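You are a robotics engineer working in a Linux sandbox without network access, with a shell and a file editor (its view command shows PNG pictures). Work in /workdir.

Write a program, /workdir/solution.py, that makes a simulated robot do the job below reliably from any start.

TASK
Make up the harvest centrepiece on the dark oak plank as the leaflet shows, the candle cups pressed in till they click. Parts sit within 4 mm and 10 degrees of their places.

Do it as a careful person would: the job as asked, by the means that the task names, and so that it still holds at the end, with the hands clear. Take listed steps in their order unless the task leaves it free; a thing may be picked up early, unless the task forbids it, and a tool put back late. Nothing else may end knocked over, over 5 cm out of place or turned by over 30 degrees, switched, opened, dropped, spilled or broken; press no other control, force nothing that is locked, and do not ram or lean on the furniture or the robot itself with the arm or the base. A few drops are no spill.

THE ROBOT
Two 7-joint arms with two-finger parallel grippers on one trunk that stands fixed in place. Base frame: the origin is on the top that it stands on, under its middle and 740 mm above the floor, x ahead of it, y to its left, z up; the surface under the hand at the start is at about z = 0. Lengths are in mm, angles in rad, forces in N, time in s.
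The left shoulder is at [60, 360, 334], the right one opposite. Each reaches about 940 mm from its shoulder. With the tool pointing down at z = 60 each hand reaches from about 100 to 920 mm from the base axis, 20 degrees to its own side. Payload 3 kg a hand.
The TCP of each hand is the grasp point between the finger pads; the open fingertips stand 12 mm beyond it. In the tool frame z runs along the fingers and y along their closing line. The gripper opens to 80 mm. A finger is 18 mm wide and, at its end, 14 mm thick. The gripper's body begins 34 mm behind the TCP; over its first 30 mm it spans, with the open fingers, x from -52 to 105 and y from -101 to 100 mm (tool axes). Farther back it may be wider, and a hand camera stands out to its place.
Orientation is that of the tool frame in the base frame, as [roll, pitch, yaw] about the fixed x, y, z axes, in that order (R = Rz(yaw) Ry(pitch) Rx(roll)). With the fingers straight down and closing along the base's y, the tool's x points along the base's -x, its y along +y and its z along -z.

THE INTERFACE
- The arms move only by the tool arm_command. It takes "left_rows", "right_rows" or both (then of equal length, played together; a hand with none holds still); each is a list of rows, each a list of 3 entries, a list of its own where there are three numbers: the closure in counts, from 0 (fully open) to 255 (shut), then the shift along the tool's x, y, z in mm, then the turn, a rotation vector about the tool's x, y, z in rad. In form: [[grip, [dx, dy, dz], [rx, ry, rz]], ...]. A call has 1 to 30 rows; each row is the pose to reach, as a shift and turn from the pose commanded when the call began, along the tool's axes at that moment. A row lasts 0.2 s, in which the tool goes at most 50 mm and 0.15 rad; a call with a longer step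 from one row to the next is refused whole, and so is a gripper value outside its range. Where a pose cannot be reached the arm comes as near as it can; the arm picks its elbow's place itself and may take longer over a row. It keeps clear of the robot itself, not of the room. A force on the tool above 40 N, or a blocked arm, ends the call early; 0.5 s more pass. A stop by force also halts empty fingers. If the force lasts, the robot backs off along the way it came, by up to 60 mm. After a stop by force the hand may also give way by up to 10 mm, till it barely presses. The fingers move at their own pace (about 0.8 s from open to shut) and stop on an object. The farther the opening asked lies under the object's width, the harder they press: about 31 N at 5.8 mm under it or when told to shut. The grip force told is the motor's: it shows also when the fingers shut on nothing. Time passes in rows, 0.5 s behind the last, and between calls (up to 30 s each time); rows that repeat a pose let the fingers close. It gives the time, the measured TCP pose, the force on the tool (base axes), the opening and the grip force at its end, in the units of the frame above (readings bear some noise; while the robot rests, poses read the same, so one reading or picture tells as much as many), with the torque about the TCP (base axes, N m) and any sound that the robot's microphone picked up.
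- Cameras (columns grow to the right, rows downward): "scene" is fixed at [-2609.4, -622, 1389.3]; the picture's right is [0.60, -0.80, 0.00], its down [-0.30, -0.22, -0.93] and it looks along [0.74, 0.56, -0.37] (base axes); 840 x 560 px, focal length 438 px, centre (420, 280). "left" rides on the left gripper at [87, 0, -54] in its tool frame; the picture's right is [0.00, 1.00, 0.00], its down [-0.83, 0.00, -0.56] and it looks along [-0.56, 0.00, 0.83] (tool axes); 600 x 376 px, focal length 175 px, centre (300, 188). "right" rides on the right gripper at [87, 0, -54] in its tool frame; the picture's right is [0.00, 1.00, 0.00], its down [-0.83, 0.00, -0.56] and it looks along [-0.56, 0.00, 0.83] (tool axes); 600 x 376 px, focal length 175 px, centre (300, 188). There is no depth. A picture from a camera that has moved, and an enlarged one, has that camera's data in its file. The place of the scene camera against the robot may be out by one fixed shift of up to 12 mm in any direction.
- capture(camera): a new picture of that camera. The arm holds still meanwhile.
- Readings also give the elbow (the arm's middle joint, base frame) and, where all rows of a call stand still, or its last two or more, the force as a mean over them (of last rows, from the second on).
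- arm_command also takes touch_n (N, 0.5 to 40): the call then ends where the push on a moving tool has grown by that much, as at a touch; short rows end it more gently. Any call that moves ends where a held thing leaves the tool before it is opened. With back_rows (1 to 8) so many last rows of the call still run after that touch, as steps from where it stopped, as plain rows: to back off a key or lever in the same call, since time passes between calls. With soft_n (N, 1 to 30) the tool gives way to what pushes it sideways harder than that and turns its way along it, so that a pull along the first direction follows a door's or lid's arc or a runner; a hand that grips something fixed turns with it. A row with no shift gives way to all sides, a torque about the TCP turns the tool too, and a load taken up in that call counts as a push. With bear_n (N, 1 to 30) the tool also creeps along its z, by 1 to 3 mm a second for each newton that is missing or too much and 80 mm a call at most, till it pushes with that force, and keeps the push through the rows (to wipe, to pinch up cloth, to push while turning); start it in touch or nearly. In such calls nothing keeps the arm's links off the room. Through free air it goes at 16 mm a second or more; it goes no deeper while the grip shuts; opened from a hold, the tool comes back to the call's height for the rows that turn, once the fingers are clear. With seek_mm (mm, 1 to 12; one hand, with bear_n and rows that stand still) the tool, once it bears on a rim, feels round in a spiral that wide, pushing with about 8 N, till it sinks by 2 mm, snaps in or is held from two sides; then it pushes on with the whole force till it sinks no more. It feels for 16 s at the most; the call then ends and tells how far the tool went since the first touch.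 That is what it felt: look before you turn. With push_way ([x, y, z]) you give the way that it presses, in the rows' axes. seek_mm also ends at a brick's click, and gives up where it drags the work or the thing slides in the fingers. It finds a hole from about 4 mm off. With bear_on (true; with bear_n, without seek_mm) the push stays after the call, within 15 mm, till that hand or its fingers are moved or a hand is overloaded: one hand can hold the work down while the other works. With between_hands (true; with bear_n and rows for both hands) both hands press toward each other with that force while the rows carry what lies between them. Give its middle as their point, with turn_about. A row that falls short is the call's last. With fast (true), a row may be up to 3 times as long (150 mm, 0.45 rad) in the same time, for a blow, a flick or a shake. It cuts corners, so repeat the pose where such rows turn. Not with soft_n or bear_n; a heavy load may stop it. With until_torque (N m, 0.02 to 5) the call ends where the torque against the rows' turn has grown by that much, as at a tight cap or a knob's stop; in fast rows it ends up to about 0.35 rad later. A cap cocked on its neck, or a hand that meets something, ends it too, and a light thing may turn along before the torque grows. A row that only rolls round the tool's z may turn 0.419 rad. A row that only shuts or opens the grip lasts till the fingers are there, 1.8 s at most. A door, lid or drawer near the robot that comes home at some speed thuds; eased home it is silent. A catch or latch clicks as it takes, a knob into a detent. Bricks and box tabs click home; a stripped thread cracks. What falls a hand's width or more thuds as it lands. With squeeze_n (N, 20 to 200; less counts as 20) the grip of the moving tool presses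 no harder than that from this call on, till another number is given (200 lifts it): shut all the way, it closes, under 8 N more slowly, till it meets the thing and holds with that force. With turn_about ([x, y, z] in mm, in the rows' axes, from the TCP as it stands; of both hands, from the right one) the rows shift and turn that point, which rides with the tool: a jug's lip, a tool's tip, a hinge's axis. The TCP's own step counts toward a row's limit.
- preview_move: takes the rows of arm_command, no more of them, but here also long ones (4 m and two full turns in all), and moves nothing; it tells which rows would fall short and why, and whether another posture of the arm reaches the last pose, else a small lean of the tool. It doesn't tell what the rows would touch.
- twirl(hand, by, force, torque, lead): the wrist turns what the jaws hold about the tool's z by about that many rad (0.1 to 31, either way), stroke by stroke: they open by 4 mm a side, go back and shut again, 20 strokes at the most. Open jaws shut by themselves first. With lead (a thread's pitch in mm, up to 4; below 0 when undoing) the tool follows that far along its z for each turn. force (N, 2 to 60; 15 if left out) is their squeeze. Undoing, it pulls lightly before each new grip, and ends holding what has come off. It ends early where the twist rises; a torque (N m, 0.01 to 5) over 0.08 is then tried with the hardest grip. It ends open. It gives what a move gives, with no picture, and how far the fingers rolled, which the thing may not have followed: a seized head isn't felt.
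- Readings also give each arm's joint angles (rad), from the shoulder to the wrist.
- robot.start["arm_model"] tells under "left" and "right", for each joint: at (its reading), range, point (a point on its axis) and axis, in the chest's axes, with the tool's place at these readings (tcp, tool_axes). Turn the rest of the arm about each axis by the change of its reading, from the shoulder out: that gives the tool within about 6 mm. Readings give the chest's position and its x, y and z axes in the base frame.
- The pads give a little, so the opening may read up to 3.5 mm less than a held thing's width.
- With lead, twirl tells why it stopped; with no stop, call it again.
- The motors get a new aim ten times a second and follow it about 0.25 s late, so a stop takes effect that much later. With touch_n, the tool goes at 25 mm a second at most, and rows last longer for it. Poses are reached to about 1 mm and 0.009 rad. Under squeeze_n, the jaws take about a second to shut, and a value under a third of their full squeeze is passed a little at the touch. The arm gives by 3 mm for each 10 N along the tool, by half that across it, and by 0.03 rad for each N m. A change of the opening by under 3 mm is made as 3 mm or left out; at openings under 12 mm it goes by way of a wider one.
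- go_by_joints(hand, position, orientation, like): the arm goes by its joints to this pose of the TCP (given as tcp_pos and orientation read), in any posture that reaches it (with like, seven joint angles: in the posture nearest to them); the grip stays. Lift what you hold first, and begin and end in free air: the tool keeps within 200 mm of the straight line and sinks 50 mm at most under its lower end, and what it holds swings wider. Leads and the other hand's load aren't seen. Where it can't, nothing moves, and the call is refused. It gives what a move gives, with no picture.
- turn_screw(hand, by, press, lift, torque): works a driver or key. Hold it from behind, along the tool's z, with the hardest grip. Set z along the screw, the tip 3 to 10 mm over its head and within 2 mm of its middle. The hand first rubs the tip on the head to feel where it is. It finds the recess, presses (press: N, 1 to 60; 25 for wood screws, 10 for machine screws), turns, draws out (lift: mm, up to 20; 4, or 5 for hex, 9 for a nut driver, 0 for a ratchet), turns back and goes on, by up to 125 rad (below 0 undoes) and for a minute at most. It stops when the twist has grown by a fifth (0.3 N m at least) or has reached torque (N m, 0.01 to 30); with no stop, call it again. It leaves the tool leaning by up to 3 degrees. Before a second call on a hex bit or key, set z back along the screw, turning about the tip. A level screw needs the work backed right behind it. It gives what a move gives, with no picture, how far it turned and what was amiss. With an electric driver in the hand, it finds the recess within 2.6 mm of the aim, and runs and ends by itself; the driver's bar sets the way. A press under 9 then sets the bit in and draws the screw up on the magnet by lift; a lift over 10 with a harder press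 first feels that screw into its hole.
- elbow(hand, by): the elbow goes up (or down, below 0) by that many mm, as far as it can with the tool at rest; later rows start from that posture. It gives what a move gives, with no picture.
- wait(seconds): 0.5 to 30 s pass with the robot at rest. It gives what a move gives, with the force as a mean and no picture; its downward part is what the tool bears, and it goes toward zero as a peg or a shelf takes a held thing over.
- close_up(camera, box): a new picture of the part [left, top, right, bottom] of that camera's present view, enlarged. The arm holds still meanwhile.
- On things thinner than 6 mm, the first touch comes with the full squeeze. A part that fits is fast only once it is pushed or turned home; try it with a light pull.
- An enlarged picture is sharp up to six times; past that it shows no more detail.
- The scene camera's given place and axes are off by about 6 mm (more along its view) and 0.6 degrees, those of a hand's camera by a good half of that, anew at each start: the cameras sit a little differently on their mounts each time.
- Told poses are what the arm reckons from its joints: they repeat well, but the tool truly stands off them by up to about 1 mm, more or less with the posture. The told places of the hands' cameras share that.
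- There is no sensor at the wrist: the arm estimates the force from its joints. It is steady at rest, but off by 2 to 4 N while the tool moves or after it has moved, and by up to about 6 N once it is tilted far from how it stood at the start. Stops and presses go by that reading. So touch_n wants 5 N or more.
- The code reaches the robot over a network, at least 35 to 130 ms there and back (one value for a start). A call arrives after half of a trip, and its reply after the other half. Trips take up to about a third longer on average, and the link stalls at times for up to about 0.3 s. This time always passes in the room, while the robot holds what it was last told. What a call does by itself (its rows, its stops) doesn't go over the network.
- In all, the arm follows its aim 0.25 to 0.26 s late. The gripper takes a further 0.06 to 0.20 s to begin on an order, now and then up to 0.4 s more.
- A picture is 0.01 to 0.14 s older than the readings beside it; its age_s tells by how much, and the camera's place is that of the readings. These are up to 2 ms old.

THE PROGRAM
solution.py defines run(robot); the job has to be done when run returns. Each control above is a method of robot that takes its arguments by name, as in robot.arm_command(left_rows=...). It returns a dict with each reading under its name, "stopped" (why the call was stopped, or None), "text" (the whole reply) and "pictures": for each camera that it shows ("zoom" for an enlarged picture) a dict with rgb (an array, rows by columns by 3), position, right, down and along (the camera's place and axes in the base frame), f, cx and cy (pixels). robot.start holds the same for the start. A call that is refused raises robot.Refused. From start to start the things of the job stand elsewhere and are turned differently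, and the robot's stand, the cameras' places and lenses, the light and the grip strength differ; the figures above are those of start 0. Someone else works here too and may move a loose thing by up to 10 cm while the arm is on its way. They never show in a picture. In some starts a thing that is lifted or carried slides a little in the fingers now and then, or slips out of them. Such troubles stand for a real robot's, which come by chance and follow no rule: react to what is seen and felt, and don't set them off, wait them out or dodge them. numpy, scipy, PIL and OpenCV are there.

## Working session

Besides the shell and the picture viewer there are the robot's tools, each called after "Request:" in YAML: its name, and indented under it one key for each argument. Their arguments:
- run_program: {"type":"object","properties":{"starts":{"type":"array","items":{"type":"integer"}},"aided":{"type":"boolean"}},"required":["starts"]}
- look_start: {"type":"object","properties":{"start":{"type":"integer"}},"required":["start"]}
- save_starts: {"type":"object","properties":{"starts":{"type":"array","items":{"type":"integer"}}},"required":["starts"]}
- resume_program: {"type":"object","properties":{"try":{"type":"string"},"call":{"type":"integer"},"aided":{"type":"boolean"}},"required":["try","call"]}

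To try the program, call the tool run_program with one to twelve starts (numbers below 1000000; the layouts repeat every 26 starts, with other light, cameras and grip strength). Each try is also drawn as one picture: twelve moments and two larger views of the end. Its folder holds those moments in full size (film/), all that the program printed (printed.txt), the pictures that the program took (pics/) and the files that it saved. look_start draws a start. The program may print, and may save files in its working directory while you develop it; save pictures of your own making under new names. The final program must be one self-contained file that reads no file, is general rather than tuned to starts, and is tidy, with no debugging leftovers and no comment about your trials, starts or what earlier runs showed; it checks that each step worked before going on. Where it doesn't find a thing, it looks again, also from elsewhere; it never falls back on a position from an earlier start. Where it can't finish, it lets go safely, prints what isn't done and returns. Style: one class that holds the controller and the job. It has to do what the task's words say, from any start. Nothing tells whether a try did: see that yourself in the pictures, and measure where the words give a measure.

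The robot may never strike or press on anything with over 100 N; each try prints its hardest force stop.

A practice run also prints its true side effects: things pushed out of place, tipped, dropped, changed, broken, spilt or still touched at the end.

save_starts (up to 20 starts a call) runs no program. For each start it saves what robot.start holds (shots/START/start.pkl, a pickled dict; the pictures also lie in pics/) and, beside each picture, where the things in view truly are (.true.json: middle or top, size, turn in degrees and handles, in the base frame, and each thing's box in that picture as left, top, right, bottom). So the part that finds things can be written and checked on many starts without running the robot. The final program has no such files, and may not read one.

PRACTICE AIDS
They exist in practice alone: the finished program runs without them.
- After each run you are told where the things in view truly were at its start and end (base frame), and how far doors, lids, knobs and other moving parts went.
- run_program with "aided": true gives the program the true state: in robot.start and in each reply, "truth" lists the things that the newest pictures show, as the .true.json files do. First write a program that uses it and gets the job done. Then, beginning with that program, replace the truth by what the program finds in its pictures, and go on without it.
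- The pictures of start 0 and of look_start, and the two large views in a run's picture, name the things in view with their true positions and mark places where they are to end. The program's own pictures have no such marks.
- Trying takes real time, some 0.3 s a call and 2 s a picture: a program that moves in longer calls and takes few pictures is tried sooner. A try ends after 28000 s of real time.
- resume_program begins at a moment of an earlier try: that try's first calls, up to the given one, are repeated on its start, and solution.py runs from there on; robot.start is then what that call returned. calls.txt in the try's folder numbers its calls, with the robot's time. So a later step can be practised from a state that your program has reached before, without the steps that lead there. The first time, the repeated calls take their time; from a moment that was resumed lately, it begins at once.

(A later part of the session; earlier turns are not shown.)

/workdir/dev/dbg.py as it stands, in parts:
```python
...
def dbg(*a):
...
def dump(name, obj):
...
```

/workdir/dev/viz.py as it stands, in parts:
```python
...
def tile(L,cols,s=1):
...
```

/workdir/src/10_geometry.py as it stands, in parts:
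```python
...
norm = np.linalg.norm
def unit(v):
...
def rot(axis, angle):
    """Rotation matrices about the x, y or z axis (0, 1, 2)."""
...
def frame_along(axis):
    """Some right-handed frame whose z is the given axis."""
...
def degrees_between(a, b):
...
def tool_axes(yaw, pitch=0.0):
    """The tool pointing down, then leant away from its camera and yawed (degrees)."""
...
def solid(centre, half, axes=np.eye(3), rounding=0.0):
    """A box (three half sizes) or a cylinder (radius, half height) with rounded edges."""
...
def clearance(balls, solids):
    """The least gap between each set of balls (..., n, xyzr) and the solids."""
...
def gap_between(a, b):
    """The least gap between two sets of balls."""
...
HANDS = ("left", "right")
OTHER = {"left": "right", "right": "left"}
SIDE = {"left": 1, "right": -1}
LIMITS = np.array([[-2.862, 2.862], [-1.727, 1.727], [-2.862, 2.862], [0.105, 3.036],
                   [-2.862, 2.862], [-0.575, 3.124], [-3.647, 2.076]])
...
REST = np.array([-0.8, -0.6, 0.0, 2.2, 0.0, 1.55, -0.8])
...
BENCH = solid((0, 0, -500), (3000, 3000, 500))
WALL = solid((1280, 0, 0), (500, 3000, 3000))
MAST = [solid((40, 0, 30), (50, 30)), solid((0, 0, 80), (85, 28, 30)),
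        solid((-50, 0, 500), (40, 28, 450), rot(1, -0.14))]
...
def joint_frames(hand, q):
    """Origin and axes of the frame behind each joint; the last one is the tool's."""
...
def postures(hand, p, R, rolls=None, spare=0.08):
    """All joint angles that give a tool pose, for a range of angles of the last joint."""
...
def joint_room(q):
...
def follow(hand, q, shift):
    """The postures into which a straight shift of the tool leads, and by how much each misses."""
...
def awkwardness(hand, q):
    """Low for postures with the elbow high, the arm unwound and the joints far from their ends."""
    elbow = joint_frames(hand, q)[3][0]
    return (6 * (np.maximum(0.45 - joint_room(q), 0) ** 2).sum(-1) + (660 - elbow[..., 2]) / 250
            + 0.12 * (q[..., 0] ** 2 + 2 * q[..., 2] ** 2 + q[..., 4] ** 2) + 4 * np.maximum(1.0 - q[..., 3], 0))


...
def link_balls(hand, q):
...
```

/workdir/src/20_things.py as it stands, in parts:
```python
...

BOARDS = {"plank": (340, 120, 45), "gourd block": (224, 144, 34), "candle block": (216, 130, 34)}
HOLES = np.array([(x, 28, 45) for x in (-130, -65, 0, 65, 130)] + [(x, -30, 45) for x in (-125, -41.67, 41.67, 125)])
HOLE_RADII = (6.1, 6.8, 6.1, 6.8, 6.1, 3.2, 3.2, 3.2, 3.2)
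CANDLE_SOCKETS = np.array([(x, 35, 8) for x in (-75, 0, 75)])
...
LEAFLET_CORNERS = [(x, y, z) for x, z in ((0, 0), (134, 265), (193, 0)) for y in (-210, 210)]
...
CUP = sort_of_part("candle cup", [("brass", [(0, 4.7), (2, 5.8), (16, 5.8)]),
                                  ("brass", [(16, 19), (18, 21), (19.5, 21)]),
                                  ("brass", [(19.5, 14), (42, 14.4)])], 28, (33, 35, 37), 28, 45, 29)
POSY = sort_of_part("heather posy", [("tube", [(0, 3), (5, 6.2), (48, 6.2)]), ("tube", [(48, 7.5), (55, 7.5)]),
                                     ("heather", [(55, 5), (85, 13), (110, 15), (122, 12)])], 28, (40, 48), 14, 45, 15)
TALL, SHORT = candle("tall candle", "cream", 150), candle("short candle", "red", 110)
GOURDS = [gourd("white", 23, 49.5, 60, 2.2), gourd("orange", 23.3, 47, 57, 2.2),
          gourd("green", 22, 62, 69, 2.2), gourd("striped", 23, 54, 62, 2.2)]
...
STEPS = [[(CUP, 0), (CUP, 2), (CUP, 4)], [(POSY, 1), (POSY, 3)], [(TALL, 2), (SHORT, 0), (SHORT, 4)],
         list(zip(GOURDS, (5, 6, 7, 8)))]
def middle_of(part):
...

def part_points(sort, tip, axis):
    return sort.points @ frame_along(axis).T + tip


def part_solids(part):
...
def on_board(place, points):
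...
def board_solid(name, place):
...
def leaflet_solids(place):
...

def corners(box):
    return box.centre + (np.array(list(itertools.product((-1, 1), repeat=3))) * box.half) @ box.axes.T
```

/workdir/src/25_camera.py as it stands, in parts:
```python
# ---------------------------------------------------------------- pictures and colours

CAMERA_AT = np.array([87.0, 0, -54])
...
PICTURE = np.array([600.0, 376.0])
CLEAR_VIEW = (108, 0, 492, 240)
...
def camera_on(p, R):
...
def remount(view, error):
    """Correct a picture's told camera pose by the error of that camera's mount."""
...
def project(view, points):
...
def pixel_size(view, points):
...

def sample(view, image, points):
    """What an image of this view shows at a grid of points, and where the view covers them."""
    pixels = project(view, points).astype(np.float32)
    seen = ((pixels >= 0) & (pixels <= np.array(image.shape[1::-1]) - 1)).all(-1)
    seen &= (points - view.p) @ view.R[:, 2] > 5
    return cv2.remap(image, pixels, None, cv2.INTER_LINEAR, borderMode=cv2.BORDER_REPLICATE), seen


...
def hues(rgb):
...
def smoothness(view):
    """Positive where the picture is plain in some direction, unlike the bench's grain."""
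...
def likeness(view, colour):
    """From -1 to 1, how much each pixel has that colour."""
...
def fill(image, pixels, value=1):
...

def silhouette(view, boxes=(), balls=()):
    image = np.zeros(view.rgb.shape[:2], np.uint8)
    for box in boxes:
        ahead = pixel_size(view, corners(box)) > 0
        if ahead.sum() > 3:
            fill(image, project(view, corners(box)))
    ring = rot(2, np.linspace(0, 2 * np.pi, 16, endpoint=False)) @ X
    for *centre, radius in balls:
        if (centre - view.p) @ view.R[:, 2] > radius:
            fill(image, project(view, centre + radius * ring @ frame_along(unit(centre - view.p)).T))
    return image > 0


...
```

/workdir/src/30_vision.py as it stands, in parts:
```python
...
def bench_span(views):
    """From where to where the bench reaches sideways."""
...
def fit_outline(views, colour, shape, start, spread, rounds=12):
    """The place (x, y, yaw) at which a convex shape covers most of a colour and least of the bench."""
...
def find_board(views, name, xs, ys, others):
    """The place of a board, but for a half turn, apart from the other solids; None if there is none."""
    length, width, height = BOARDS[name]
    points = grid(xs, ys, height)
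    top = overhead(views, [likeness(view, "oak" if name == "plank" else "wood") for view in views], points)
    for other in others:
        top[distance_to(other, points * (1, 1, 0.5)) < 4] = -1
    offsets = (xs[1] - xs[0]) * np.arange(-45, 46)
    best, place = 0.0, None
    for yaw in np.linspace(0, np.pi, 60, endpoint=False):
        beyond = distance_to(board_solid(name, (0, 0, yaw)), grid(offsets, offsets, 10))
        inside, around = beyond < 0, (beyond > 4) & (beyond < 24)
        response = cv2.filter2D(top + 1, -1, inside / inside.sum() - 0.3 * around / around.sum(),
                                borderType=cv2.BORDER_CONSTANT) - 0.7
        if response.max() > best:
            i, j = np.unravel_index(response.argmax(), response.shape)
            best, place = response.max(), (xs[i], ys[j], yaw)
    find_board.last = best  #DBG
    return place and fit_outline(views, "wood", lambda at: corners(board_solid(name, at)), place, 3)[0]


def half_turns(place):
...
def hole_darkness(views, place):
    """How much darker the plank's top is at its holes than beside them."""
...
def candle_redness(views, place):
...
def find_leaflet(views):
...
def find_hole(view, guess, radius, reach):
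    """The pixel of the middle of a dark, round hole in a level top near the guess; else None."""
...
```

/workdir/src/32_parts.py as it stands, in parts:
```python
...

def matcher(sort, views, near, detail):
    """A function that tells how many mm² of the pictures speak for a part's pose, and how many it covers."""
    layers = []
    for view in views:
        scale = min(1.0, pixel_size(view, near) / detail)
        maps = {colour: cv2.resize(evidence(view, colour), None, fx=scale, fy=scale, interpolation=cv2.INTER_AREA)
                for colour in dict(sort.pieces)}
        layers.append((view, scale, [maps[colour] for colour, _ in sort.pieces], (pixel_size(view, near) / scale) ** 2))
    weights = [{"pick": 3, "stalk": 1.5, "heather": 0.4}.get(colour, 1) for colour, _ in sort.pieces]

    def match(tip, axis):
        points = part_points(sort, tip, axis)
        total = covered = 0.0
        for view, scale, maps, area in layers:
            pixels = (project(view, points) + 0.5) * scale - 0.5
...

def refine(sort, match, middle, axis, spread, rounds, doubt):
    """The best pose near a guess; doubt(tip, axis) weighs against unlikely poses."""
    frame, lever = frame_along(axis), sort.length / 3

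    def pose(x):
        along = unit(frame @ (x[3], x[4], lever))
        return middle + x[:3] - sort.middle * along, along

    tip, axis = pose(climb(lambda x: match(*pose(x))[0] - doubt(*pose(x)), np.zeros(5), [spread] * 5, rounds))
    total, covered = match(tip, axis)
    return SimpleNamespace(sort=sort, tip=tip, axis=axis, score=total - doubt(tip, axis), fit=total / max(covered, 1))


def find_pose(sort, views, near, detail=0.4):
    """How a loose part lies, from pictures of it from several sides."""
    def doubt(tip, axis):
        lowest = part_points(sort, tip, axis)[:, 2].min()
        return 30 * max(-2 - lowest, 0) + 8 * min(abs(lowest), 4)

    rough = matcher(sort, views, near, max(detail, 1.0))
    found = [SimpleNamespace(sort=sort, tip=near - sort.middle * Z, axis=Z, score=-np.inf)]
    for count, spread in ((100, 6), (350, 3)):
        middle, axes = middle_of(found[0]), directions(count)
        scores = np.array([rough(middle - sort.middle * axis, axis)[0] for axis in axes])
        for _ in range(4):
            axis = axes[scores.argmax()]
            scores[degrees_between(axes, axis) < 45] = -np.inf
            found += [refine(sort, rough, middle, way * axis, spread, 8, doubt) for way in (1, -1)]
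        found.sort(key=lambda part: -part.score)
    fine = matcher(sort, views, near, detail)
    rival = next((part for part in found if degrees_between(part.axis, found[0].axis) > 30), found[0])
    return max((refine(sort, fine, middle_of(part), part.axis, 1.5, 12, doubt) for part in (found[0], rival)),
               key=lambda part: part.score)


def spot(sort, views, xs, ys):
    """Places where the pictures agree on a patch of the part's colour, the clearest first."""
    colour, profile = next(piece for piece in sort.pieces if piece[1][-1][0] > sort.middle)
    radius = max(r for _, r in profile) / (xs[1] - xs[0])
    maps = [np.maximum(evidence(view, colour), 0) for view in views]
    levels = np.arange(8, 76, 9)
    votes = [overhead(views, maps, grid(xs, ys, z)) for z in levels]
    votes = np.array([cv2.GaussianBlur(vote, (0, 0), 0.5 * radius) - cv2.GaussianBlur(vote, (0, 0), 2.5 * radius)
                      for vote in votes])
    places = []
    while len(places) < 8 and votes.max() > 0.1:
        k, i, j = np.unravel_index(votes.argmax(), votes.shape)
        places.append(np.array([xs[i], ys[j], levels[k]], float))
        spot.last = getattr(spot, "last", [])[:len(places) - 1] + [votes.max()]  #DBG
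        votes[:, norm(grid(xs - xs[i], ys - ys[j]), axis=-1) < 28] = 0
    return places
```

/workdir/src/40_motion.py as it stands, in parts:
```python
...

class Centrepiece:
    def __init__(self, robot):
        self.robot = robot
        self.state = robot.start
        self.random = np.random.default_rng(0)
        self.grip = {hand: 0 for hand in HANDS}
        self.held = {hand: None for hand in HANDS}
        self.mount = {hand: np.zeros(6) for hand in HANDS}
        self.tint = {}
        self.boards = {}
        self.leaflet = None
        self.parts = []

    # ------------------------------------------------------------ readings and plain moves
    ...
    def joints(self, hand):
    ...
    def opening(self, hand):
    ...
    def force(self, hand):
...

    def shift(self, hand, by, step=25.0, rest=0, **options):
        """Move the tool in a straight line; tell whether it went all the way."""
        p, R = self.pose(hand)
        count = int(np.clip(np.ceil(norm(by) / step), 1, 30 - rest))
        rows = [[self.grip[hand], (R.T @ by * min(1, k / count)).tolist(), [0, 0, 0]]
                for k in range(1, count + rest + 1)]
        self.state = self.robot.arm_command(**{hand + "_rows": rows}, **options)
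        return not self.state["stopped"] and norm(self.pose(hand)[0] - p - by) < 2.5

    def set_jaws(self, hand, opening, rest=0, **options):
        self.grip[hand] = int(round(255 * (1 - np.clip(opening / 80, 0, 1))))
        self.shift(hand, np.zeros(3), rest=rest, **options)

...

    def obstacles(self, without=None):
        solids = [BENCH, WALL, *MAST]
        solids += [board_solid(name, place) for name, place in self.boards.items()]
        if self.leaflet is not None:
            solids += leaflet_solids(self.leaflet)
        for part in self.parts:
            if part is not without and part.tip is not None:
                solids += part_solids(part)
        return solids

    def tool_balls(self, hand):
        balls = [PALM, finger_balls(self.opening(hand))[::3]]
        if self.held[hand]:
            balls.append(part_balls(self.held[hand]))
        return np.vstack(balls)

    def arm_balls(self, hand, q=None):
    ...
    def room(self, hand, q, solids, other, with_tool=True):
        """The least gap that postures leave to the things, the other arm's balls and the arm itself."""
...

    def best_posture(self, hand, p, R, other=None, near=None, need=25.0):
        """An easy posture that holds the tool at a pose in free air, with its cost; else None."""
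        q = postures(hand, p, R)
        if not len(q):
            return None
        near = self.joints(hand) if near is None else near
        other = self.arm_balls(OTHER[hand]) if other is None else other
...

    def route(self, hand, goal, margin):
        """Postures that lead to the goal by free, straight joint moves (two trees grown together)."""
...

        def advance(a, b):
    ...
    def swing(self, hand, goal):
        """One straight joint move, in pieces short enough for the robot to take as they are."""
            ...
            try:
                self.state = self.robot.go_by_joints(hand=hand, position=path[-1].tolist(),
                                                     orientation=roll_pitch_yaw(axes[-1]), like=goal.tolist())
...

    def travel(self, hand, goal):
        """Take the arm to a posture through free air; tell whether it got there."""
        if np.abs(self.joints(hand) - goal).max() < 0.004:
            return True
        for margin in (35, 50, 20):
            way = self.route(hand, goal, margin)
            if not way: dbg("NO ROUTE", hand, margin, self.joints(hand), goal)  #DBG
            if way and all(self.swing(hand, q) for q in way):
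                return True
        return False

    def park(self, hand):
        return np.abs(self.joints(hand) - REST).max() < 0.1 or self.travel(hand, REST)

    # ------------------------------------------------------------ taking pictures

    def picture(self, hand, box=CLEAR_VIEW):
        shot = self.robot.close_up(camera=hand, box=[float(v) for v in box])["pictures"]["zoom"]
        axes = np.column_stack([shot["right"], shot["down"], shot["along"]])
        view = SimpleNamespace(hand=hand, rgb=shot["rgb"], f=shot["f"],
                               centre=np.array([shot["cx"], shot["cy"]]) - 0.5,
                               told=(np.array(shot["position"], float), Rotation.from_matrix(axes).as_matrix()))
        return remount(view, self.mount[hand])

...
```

```bash
cd /workdir; python3 - <<'E'
s=open('src/25_camera.py').read()
i=s.index('def silhouette')
s=s[:i]+'''def silhouette(view, hulls=(), balls=()):
    """The pixels covered by convex sets of points and by balls."""
    image = np.zeros(view.rgb.shape[:2], np.uint8)
    ring = rot(2, np.linspace(0, 2 * np.pi, 16, endpoint=False)) @ X
    discs = [ball[:3] + ball[3] * ring @ frame_along(unit(ball[:3] - view.p)).T for ball in balls]
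    for points in [*hulls, *discs]:
        if (pixel_size(view, points) > 0).mean() > 0.6:
            fill(image, project(view, points))
    return image > 0


def evidence(view, colour, known=()):
    """What each pixel says for or against a thing of that colour, other than the known parts.

    What may hide the thing says little, and so do the leaflet and the robot, which share some colours."""
    like = likeness(view, colour)
    if colour == "cream":
        view.plain = smoothness(view) if view.plain is None else view.plain
        like = np.where(silhouette(view, view.boards), like, np.minimum(like, 0.6 * view.plain))
    if colour in ("white", "green"):
        like = np.where(silhouette(view, view.furniture, view.robot), np.minimum(like, 0.15), like)
    if known:
        taken = silhouette(view, [part_points(part.sort, part.tip, part.axis) for part in known])
        like = np.where(taken, np.minimum(like, 0.15), like)
    backdrop = likeness(view, "wood" if colour == "cream" else "bench") > 0
    return np.where((like < 0) & ~backdrop, 0.4 * like, like)


'''
s=s.replace('def sample(view','''def in_clear_view(camera, point, border=0):
    column, row = project(camera, point)
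    return bool(CLEAR_VIEW[0] + border < column < CLEAR_VIEW[2] - border and border < row < CLEAR_VIEW[3] - border)


def sample(view''')
open('src/25_camera.py','w').write(s)
s=open('src/32_parts.py').read()
s=s.replace('def matcher(sort, views, near, detail):','def matcher(sort, views, near, detail, known=()):')
s=s.replace('''        maps = {colour: cv2.resize(evidence(view, colour), None, fx=scale, fy=scale, interpolation=cv2.INTER_AREA)
                for colour in dict(sort.pieces)}''','''        maps = {colour: cv2.resize(evidence(view, colour, known), None, fx=scale, fy=scale,
                                   interpolation=cv2.INTER_AREA) for colour in dict(sort.pieces)}''')
s=s.replace('def find_pose(sort, views, near, detail=0.4):','def find_pose(sort, views, near, detail=0.4, known=()):')
s=s.replace('max(detail, 1.0))','max(detail, 1.0), known)').replace('fine = matcher(sort, views, near, detail)','fine = matcher(sort, views, near, detail, known)')
s=s.replace('def spot(sort, views, xs, ys):','def spot(sort, views, xs, ys, known):').replace('np.maximum(evidence(view, colour), 0)','np.maximum(evidence(view, colour, known), 0)').replace('len(places) < 8 and votes.max() > 0.1','len(places) < 3 and votes.max() > 0.15')
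s=s.replace('def refine(sort, match, middle, axis, spread, rounds, doubt):','def refine(sort, match, middle, axis, spread, rounds, doubt=lambda tip, axis: 0):')
open('src/32_parts.py','w').write(s)

s=open('src/10_geometry.py').read()
s=s.replace('''            + 0.12 * (q[..., 0] ** 2 + 2 * q[..., 2] ** 2 + q[..., 4] ** 2) + 4 * np.maximum(1.0 - q[..., 3], 0))''','''            + wound ** 2 @ (0.12, 0.24, 0.12) + 3 * (np.maximum(wound - (1.7, 1.2, 1.9), 0) ** 2).sum(-1)
            + 4 * np.maximum(1.0 - q[..., 3], 0) + 4 * np.maximum(-1.0 - q[..., 1], 0))''').replace('''    elbow = joint_frames(hand, q)[3][0]
''','''    elbow, wound = joint_frames(hand, q)[3][0], np.abs(q[..., 0:6:2])
''')
s=s.replace('solid((40, 0, 30), (50, 30))','solid((40, 0, 30), (48, 48, 30), rounding=15)')
open('src/10_geometry.py','w').write(s.rstrip()+'\n\n\n')
s=open('src/20_things.py').read()
s=s.replace('repeat=3))) * box.half) @','repeat=3))) * half) @').replace('def corners(box):\n','def corners(box):\n    half = box.half + box.rounding\n')
s=s.replace('def part_points','''def moved(part, p, R):
    """A part given in a frame, in the base frame."""
    return SimpleNamespace(sort=part.sort, tip=p + R @ part.tip, axis=R @ part.axis)


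def seen_from(part, p, R):
    return moved(part, -R.T @ p, R.T)


def part_points''')
open('src/20_things.py','w').write(s)

s=open('src/40_motion.py').read()
s=s.replace('''class Centrepiece:
''','''class Setback(Exception):
    """A step that did not work out."""


class Centrepiece:
''')
s=s.replace('''        self.parts = []
''','''        self.loose = []
        self.placed = {}
''')
i=s.index('    def shift('); j=s.index('    def set_jaws')
s=s[:i]+'''    def shift(self, hand, by, step=20.0, rest=0, spin=np.zeros(3), **options):
        """Move the tool in a straight line; tell whether it went all the way."""
        p, R = self.pose(hand)
        count = int(np.clip(np.ceil(max(norm(by) / step, norm(spin) / 0.05)), 1, 30 - rest))
        rows = [[self.grip[hand], (R.T @ by * share).tolist(), (R.T @ spin * share).tolist()]
                for share in np.minimum(1, np.arange(1, count + rest + 1) / count)]
        self.state = self.robot.arm_command(**{hand + "_rows": rows}, **options)
        if self.state["stopped"] or "heard" in self.state: dbg("  shift", hand, by, self.state["stopped"], self.state.get("heard"), self.force(hand))  #DBG
        return not self.state["stopped"] and norm(self.pose(hand)[0] - p - by) < 3

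    def home_in(self, hand, p, R, within=0.3):
        """Correct the tool's pose till its reading agrees with the one wanted."""
        for _ in range(4):
            at, axes = self.pose(hand)
            spin = Rotation.from_matrix(R @ axes.T).as_rotvec()
            if norm(p - at) < within and norm(spin) < within / 100:
                break
            self.shift(hand, p - at, step=8, rest=1, spin=spin)
            if self.state["stopped"]:
                return False
        return norm(self.pose(hand)[0] - p) < within + 1.5

'''+s[j:]
i=s.index('    def obstacles'); j=s.index('    def tool_balls')
s=s[:i]+'''    def parts(self):
        return self.loose + list(self.placed.values())

    def obstacles(self, without=None):
        solids = [BENCH, WALL, *MAST]
        solids += [board_solid(name, place) for name, place in self.boards.items()]
        if self.leaflet is not None:
            solids += leaflet_solids(self.leaflet)
        return solids + [body for part in self.parts() if part is not without for body in part_solids(part)]

'''+s[j:]
i=s.index('    def best_posture'); j=s.index('    def route')
s=s[:i]+'''    def best_posture(self, hand, p, R, onward=None, need=25.0, parked=False):
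        """An easy posture for a tool pose in free air, from which a straight move may go onward; else None."""
        q = postures(hand, p, R)
        if not len(q):
            return None
        solids, other = self.obstacles(), self.arm_balls(OTHER[hand], REST if parked else None)
        cost = awkwardness(hand, q) + 0.2 * norm(q - self.joints(hand), axis=1)
        order = np.argsort(cost)[:45:3]
        q, cost = q[order], cost[order]
        free = self.room(hand, q, solids, other) > need
        if onward is not None and free.any():
            end, miss = follow(hand, q, onward)
            gap = self.room(hand, end, solids, other, with_tool=False)
            free &= (miss < 2) & (joint_room(end).min(-1) > 0.08) & (gap > 8)
            cost += 6 * (np.maximum(0.45 - joint_room(end), 0) ** 2).sum(-1) + np.maximum(40 - gap, 0) / 30
        if not free.any():
            return None
        best = np.where(free, cost, np.inf).argmin()
        return SimpleNamespace(hand=hand, p=p, R=R, q=q[best], cost=cost[best])

'''+s[j:]
i=s.index('    def travel')
s=s[:i]+'''    def travel(self, hand, goal):
        """Take the arm to a posture through free air; tell whether it got there."""
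        if np.abs(self.joints(hand) - goal).max() < 0.004:
            return True
        for margin in (35, 50, 20):
            way = self.route(hand, goal, margin)
            if not way: dbg("NO ROUTE", hand, margin, self.joints(hand), goal)  #DBG
            arrived = bool(way) and all(self.swing(hand, q) for q in way)
            self.check_hold(hand)
            if arrived:
                return True
        return False

    def park(self, hand):
        return np.abs(self.joints(hand) - REST).max() < 0.1 or self.travel(hand, REST)

    def check_hold(self, hand):
        part = self.held[hand]
        if part and self.opening(hand) < 0.5 * part.sort.width:
            self.held[hand] = None
            raise Setback(f"the {part.sort.name} is not in the fingers")

'''
open('src/40_motion.py','w').write(s)
E
cat > src/50_look.py <<'E'
    # ------------------------------------------------------------ taking pictures

    def picture(self, hand, box=CLEAR_VIEW):
        shot = self.robot.close_up(camera=hand, box=[float(v) for v in box])["pictures"]["zoom"]
        axes = np.column_stack([shot["right"], shot["down"], shot["along"]])
        colours = hues(shot["rgb"])
        tint = self.tint.setdefault(hand, np.median(colours, (1, 2), keepdims=True))
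        view = SimpleNamespace(hand=hand, rgb=shot["rgb"], hues=colours - tint, likeness={}, plain=None,
                               f=shot["f"], centre=np.array([shot["cx"], shot["cy"]]) - 0.5,
                               told=(np.array(shot["position"], float), Rotation.from_matrix(axes).as_matrix()),
                               robot=np.vstack([link_balls(hand, self.joints(hand)), self.arm_balls(OTHER[hand])]))
        self.shots = view.n = getattr(self, "shots", 0) + 1  #DBG
        return self.inform(view)

    def inform(self, view):
        """Give a picture what is known by now of its camera and of the large things."""
        view.boards = [corners(board_solid(name, place)) for name, place in self.boards.items()]
        view.furniture = [corners(body) for body in MAST]
        if self.leaflet is not None:
            view.furniture.append(on_board(self.leaflet, LEAFLET_CORNERS))
        return remount(view, self.mount[view.hand])

    def picture_of(self, hand, points, border):
        """An enlarged picture of the points and so many mm around them, once the arm is at rest."""
        self.state = self.robot.wait(seconds=0.5)
        camera = camera_on(*self.pose(hand))
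        pixels = project(camera, np.atleast_2d(points)[:, None] + border * np.vstack([camera.R.T, -camera.R.T]))
        low, high = pixels.min((0, 1)), pixels.max((0, 1))
        half = PICTURE / 2 * np.clip(((high - low) / PICTURE).max(), 1 / 6, 1)
        middle = np.clip((low + high) / 2, half, PICTURE - half)
        return self.picture(hand, np.concatenate([middle - half, middle + half]))

    def camera_posture(self, hand, target, eye, yaws=range(-135, 181, 45)):
        """A posture with the hand's camera at the eye point and the target in the clear part of its picture."""
        options = []
        for yaw, pitch in itertools.product(yaws, (-45, -22, 0, 25)):
            R = tool_axes(yaw, pitch)
            p = eye - R @ CAMERA_AT
            if in_clear_view(camera_on(p, R), target, 45):
                q = postures(hand, p, R, np.linspace(*LIMITS[6], 30))
                if len(q):
                    options.append(((awkwardness(hand, q) + 0.2 * norm(q - self.joints(hand), axis=1)).min(), p, R))
        options.sort(key=lambda option: option[0])
        found = (self.best_posture(hand, p, R) for _, p, R in options[:5])
        return next((posture for posture in found if posture and posture.cost < 5), None)

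    def hidden(self, hand, eyes, points, solids):
        """The share of the points that the other arm and the solids hide from each eye point."""
        along = np.linspace(0.03, 1, 45)[:, None] ** 1.5
        rays = points[:, None] + along * (eyes[:, None, None] - points[:, None])
        rays = np.concatenate([rays, np.full(rays.shape[:-1] + (1,), 1.5)], -1)
        blocked = clearance(rays, solids) < 0
        blocked |= np.array([gap_between(bundle, self.arm_balls(OTHER[hand])) < 0 for bundle in rays])
        return blocked.mean(1)

    def look_around(self, hand, points, border, count, heights, without=None):
        """Pictures of the points from several sides, from about these angles above the level."""
        target = points.mean(0)
        ways = np.array([rot(2, np.radians(around)) @ rot(1, -np.radians(up)) @ X
                         for up in heights for around in range(0, 360, 20)] * 2)
        eyes = target + ways * np.repeat((290, 220), len(ways) // 2)[:, None]
        cost = 6 * self.hidden(hand, eyes, points, self.obstacles(without)[2:])
        cost += np.abs(np.degrees(np.arcsin(ways[:, 2])) - heights[0]) / 20 + (290 - norm(eyes - target, axis=1)) / 300
        views = []
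        while len(views) < count and cost.min() < 6:
            k = (cost + norm(eyes - self.pose(hand)[0], axis=1) / 600).argmin()
            cost[k] = np.inf
            posture = self.camera_posture(hand, target, eyes[k])
            if posture and self.travel(hand, posture.q):
                views.append(self.picture_of(hand, points, border))
                cost += np.maximum(60 - degrees_between(ways, ways[k]), 0) ** 2 / 400
        return views

    # ------------------------------------------------------------ finding the things

    def survey(self):
        """Pictures of the whole bench from above; each camera's first one shows mostly its bare top."""
        views = []
        for hand in HANDS:
            self.park(OTHER[hand])
            aside = self.random.uniform(-40, 40, 3) * (1, 1, 0) * (hand in self.tint)
            for x, y in ((290, 110), (430, 220), (430, 520), (290, 580)):
                R = tool_axes(0, -20)
                posture = self.best_posture(hand, (x, SIDE[hand] * y, 480) + aside - R @ CAMERA_AT, R)
                if posture and self.travel(hand, posture.q):
                    views.append(self.picture(hand))
        if len(views) < 5:
            raise Setback("the cameras cannot be brought over the bench")
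        return views

    def free_holes(self):
        return [k for k in range(len(HOLES)) if not any(hole == k for _, hole in self.placed)]

    def move_plank(self, place):
        """Note a new place of the plank, and with it of what is mounted on it."""
        if "plank" in self.boards:
            old = self.boards["plank"]
            R = rot(2, place[2] - old[2])
            p = on_board(place, (0, 0, 0)) - R @ on_board(old, (0, 0, 0))
            self.placed = {key: moved(part, p, R) for key, part in self.placed.items()}
        self.boards["plank"] = np.array(place)

    def sight_holes(self, views, reach):
        holes = on_board(self.boards["plank"], HOLES)
        sightings = [(view, k, find_hole(view, holes[k], HOLE_RADII[k], reach))
                     for view in views for k in self.free_holes()]
        return [sighting for sighting in sightings if sighting[2] is not None]

    def calibrate(self):
        """Find how the cameras sit on the hands, from the plank's holes seen from all sides."""
        views, holes = [], on_board(self.boards["plank"], HOLES)
        for hand in HANDS:
            self.park(OTHER[hand])
            side = SIDE[hand]
            for yaw, eye in ((80 * side, (60, -130 * side, 270)), (0, (-20, 0, 300)),
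                             (-80 * side, (60, 130 * side, 270)), (-150 * side, (170, 40 * side, 270))):
                posture = self.camera_posture(hand, holes.mean(0), holes.mean(0) + eye, (yaw - 20, yaw, yaw + 20))
                if posture and self.travel(hand, posture.q):
                    views.append(self.picture_of(hand, holes, 20))
        sightings = self.sight_holes(views, 18)
        if min(sum(view.hand == hand for view, _, _ in sightings) for hand in HANDS) < 12:
            raise Setback("the plank's holes are not to be seen")

        def misses(x):
            for view in views:
                remount(view, x[3:9] if view.hand == "left" else x[9:])
            return np.concatenate([hole_misses(sightings, x[:3]), x[3:] * np.tile(np.repeat((0.08, 50), 3), 2)])

        fit = least_squares(misses, np.concatenate([self.boards["plank"], np.zeros(12)]), loss="soft_l1", x_scale="jac")
        dbg("calib", len(views), len(sightings), fit.fun.std(), fit.x[:3], fit.x[3:6], fit.x[9:12])  #DBG
        self.move_plank(fit.x[:3])
        self.mount = {"left": fit.x[3:9], "right": fit.x[9:]}

    def anchor(self, views, reach=7):
        """Make the plank's place and these pictures agree on its holes; tell whether any were seen."""
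        sightings, old = self.sight_holes(views, reach), self.boards["plank"]
        eyes = [view.p for view in views]

        def misses(x):
            for view, eye, error in zip(views, eyes, x[3:].reshape(-1, 3)):
                view.p = eye + error
            return np.concatenate([hole_misses(sightings, old + x[:3]), x[:3] * (0.2, 0.2, 30), 0.3 * x[3:]])

        if sightings:
            fit = least_squares(misses, np.zeros(3 + 3 * len(views)), loss="soft_l1", x_scale="jac")
            misses(fit.x)
            self.move_plank(old + fit.x[:3])
            dbg("  anchor", [(v.n, [k for w, k, _ in sightings if w is v]) for v in views], fit.x[:2], np.degrees(fit.x[2]), fit.x[3:], "max", abs(fit.fun).max())  #DBG
        else: dbg("  anchor NONE", [v.n for v in views])  #DBG
        return bool(sightings)

    def find_boards(self, views, xs, ys):
        plank = find_board(views, "plank", xs, ys, [])
        if plank is None:
            raise Setback("the plank is not to be seen")
        if self.placed:
            self.move_plank(max(half_turns(plank), key=lambda place: np.cos(place[2] - self.boards["plank"][2])))
        else:
            self.move_plank(max(half_turns(plank), key=lambda place: hole_darkness(views, place)))
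        taken, blocks = [board_solid("plank", plank)], []
        for _ in range(2):
            block = find_board(views, "candle block", xs, ys, taken)
            if block is None:
                raise Setback("a block is not to be seen")
            taken.append(board_solid("gourd block", block))
            blocks += half_turns(block)
        if "candle block" in self.boards:
            sockets = on_board(self.boards["candle block"], CANDLE_SOCKETS)
            candles = min(blocks, key=lambda place: norm(on_board(place, CANDLE_SOCKETS) - sockets))
        else:
            candles = max(blocks, key=lambda place: candle_redness(views, place))
        gourds = max(blocks, key=lambda place: norm(place[:2] - candles[:2]))
        self.boards.update({"candle block": candles, "gourd block": fit_board(views, "gourd block", gourds)})
        self.leaflet = find_leaflet(views)
        for view in views:
            self.inform(view)

    def wanted(self, sort):
        """How many parts of a sort have yet to be found."""
        return (sum(needed is sort for step in STEPS for needed, _ in step)
                - sum(part.sort is sort for part in self.parts()))

    def find_parts(self, views, xs, ys):
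        self.loose = []
        for sort, socket in zip((TALL, SHORT, SHORT), on_board(self.boards["candle block"], CANDLE_SOCKETS)):
            part = SimpleNamespace(sort=sort, tip=socket, axis=Z)
            dbg("  socket", sort.name, agreement(part, showing(views, middle_of(part))))  #DBG
            if self.wanted(sort) and agreement(part, showing(views, middle_of(part))) > 0.2:
                self.loose.append(part)
        for sort in (SHORT, POSY, GOURDS[1], GOURDS[3], CUP, GOURDS[2], GOURDS[0], TALL):
            for _ in range(self.wanted(sort)):
                for near in spot(sort, views, xs, ys, self.parts()):
                    part = find_pose(sort, showing(views, near), near, 1.5, self.parts())
                    dbg("  spot", sort.name, near, np.array(spot.last), "tilt", degrees_between(part.axis, Z), "fit", part.fit)  #DBG
                    if part.fit > 0.2:
                        self.loose.append(part)
                        break

    def take_stock(self):
        """Look over the whole bench and note where everything is."""
        views = self.survey()
        dbg("stock", dump("survey", slim(views)))  #DBG
        xs, ys = np.arange(-20.0, 740, 4), np.arange(*bench_span(views), 4)
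        self.find_boards(views, xs, ys)
        if not self.mount["left"].any():
            self.loose = [SimpleNamespace(sort=TALL, tip=socket, axis=Z)
                          for socket in on_board(self.boards["candle block"], CANDLE_SOCKETS)]
            self.calibrate()
            self.find_boards([self.inform(view) for view in views], xs, ys)
        self.anchor(views)
        self.find_parts(views, xs, ys)

    def alike(self, part):
        return [other for other in self.parts() if other.sort is part.sort and other is not part]

    def examine(self, part):
        """Take a close look at how a loose part lies."""
        sort, near = part.sort, middle_of(part)
        standing = sort.family == "candle" and part.axis[2] > 0.95
        points = part.tip + np.outer(np.linspace(0.3 if standing else 0.1, 0.9, 5), part.axis * sort.length)
        views = []
        for hand in sorted(HANDS, key=lambda hand: -SIDE[hand] * near[1]):
            if len(views) < 3 and self.park(OTHER[hand]):
                views += self.look_around(hand, points, 45, 3 - len(views), (52, 68), part)
        if len(views) < 2:
            raise Setback(f"no camera gets a look at the {sort.name}")
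        if standing:
            found = refine(sort, matcher(sort, views, near, 0.4, self.alike(part)), near, Z, 2, 14,
                           lambda tip, axis: 100 * abs(tip[2] - part.tip[2]) + 3 * degrees_between(axis, Z))
        else:
            found = find_pose(sort, views, near, known=self.alike(part))
        dbg("examine", sort.name, middle_of(found), middle_of(found) - near, "tilt", degrees_between(found.axis, Z), "fit", found.fit, dump("examine", (slim(views), found)))  #DBG
        if found.fit < 0.25 or norm(middle_of(found) - near) > 20:
            raise Setback(f"the {sort.name} is not where it was")
        part.tip, part.axis = found.tip, found.axis

E
python3 - <<'E'
s=open('/workdir/src/30_vision.py').read()
s=s.replace('''    return place and fit_outline(views, "wood", lambda at: corners(board_solid(name, at)), place, 3)[0]
''','''    return place and fit_board(views, name, place)


def fit_board(views, name, near):
    return fit_outline(views, "wood", lambda place: corners(board_solid(name, place)), near, 3)[0]
''')
s=s.rstrip()+'''


def hole_misses(sightings, place):
    """By how many mm the sighted holes miss those of a plank at that place."""
    holes = on_board(place, HOLES)
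    return np.concatenate([(project(view, holes[k]) - pixel) * pixel_size(view, holes[k])
                           for view, k, pixel in sightings])


'''
open('/workdir/src/30_vision.py','w').write(s)
s=open('/workdir/src/32_parts.py').read()
s=s.replace('def refine(','''def showing(views, point):
    return [view for view in views if sample(view, view.hues[0], point[None, None])[1].all()]


def agreement(part, views):
    """From -1 to 1, how well the pictures show a part at its noted pose."""
    if not views:
        return 0.0
    total, covered = matcher(part.sort, views, middle_of(part), 0.8)(part.tip, part.axis)
    return total / max(covered, 1)


def refine(''')
open('/workdir/src/32_parts.py','w').write(s)
E
cat >> dev/dbg.py <<'E'
def slim(views):
    from types import SimpleNamespace
    return [SimpleNamespace(**{**vars(v), 'hues': None, 'likeness': {}, 'plain': None, 'tint': (hues(v.rgb) - v.hues)[:, :1, :1].copy()}) for v in views]
E
```

```text
(no output)
```

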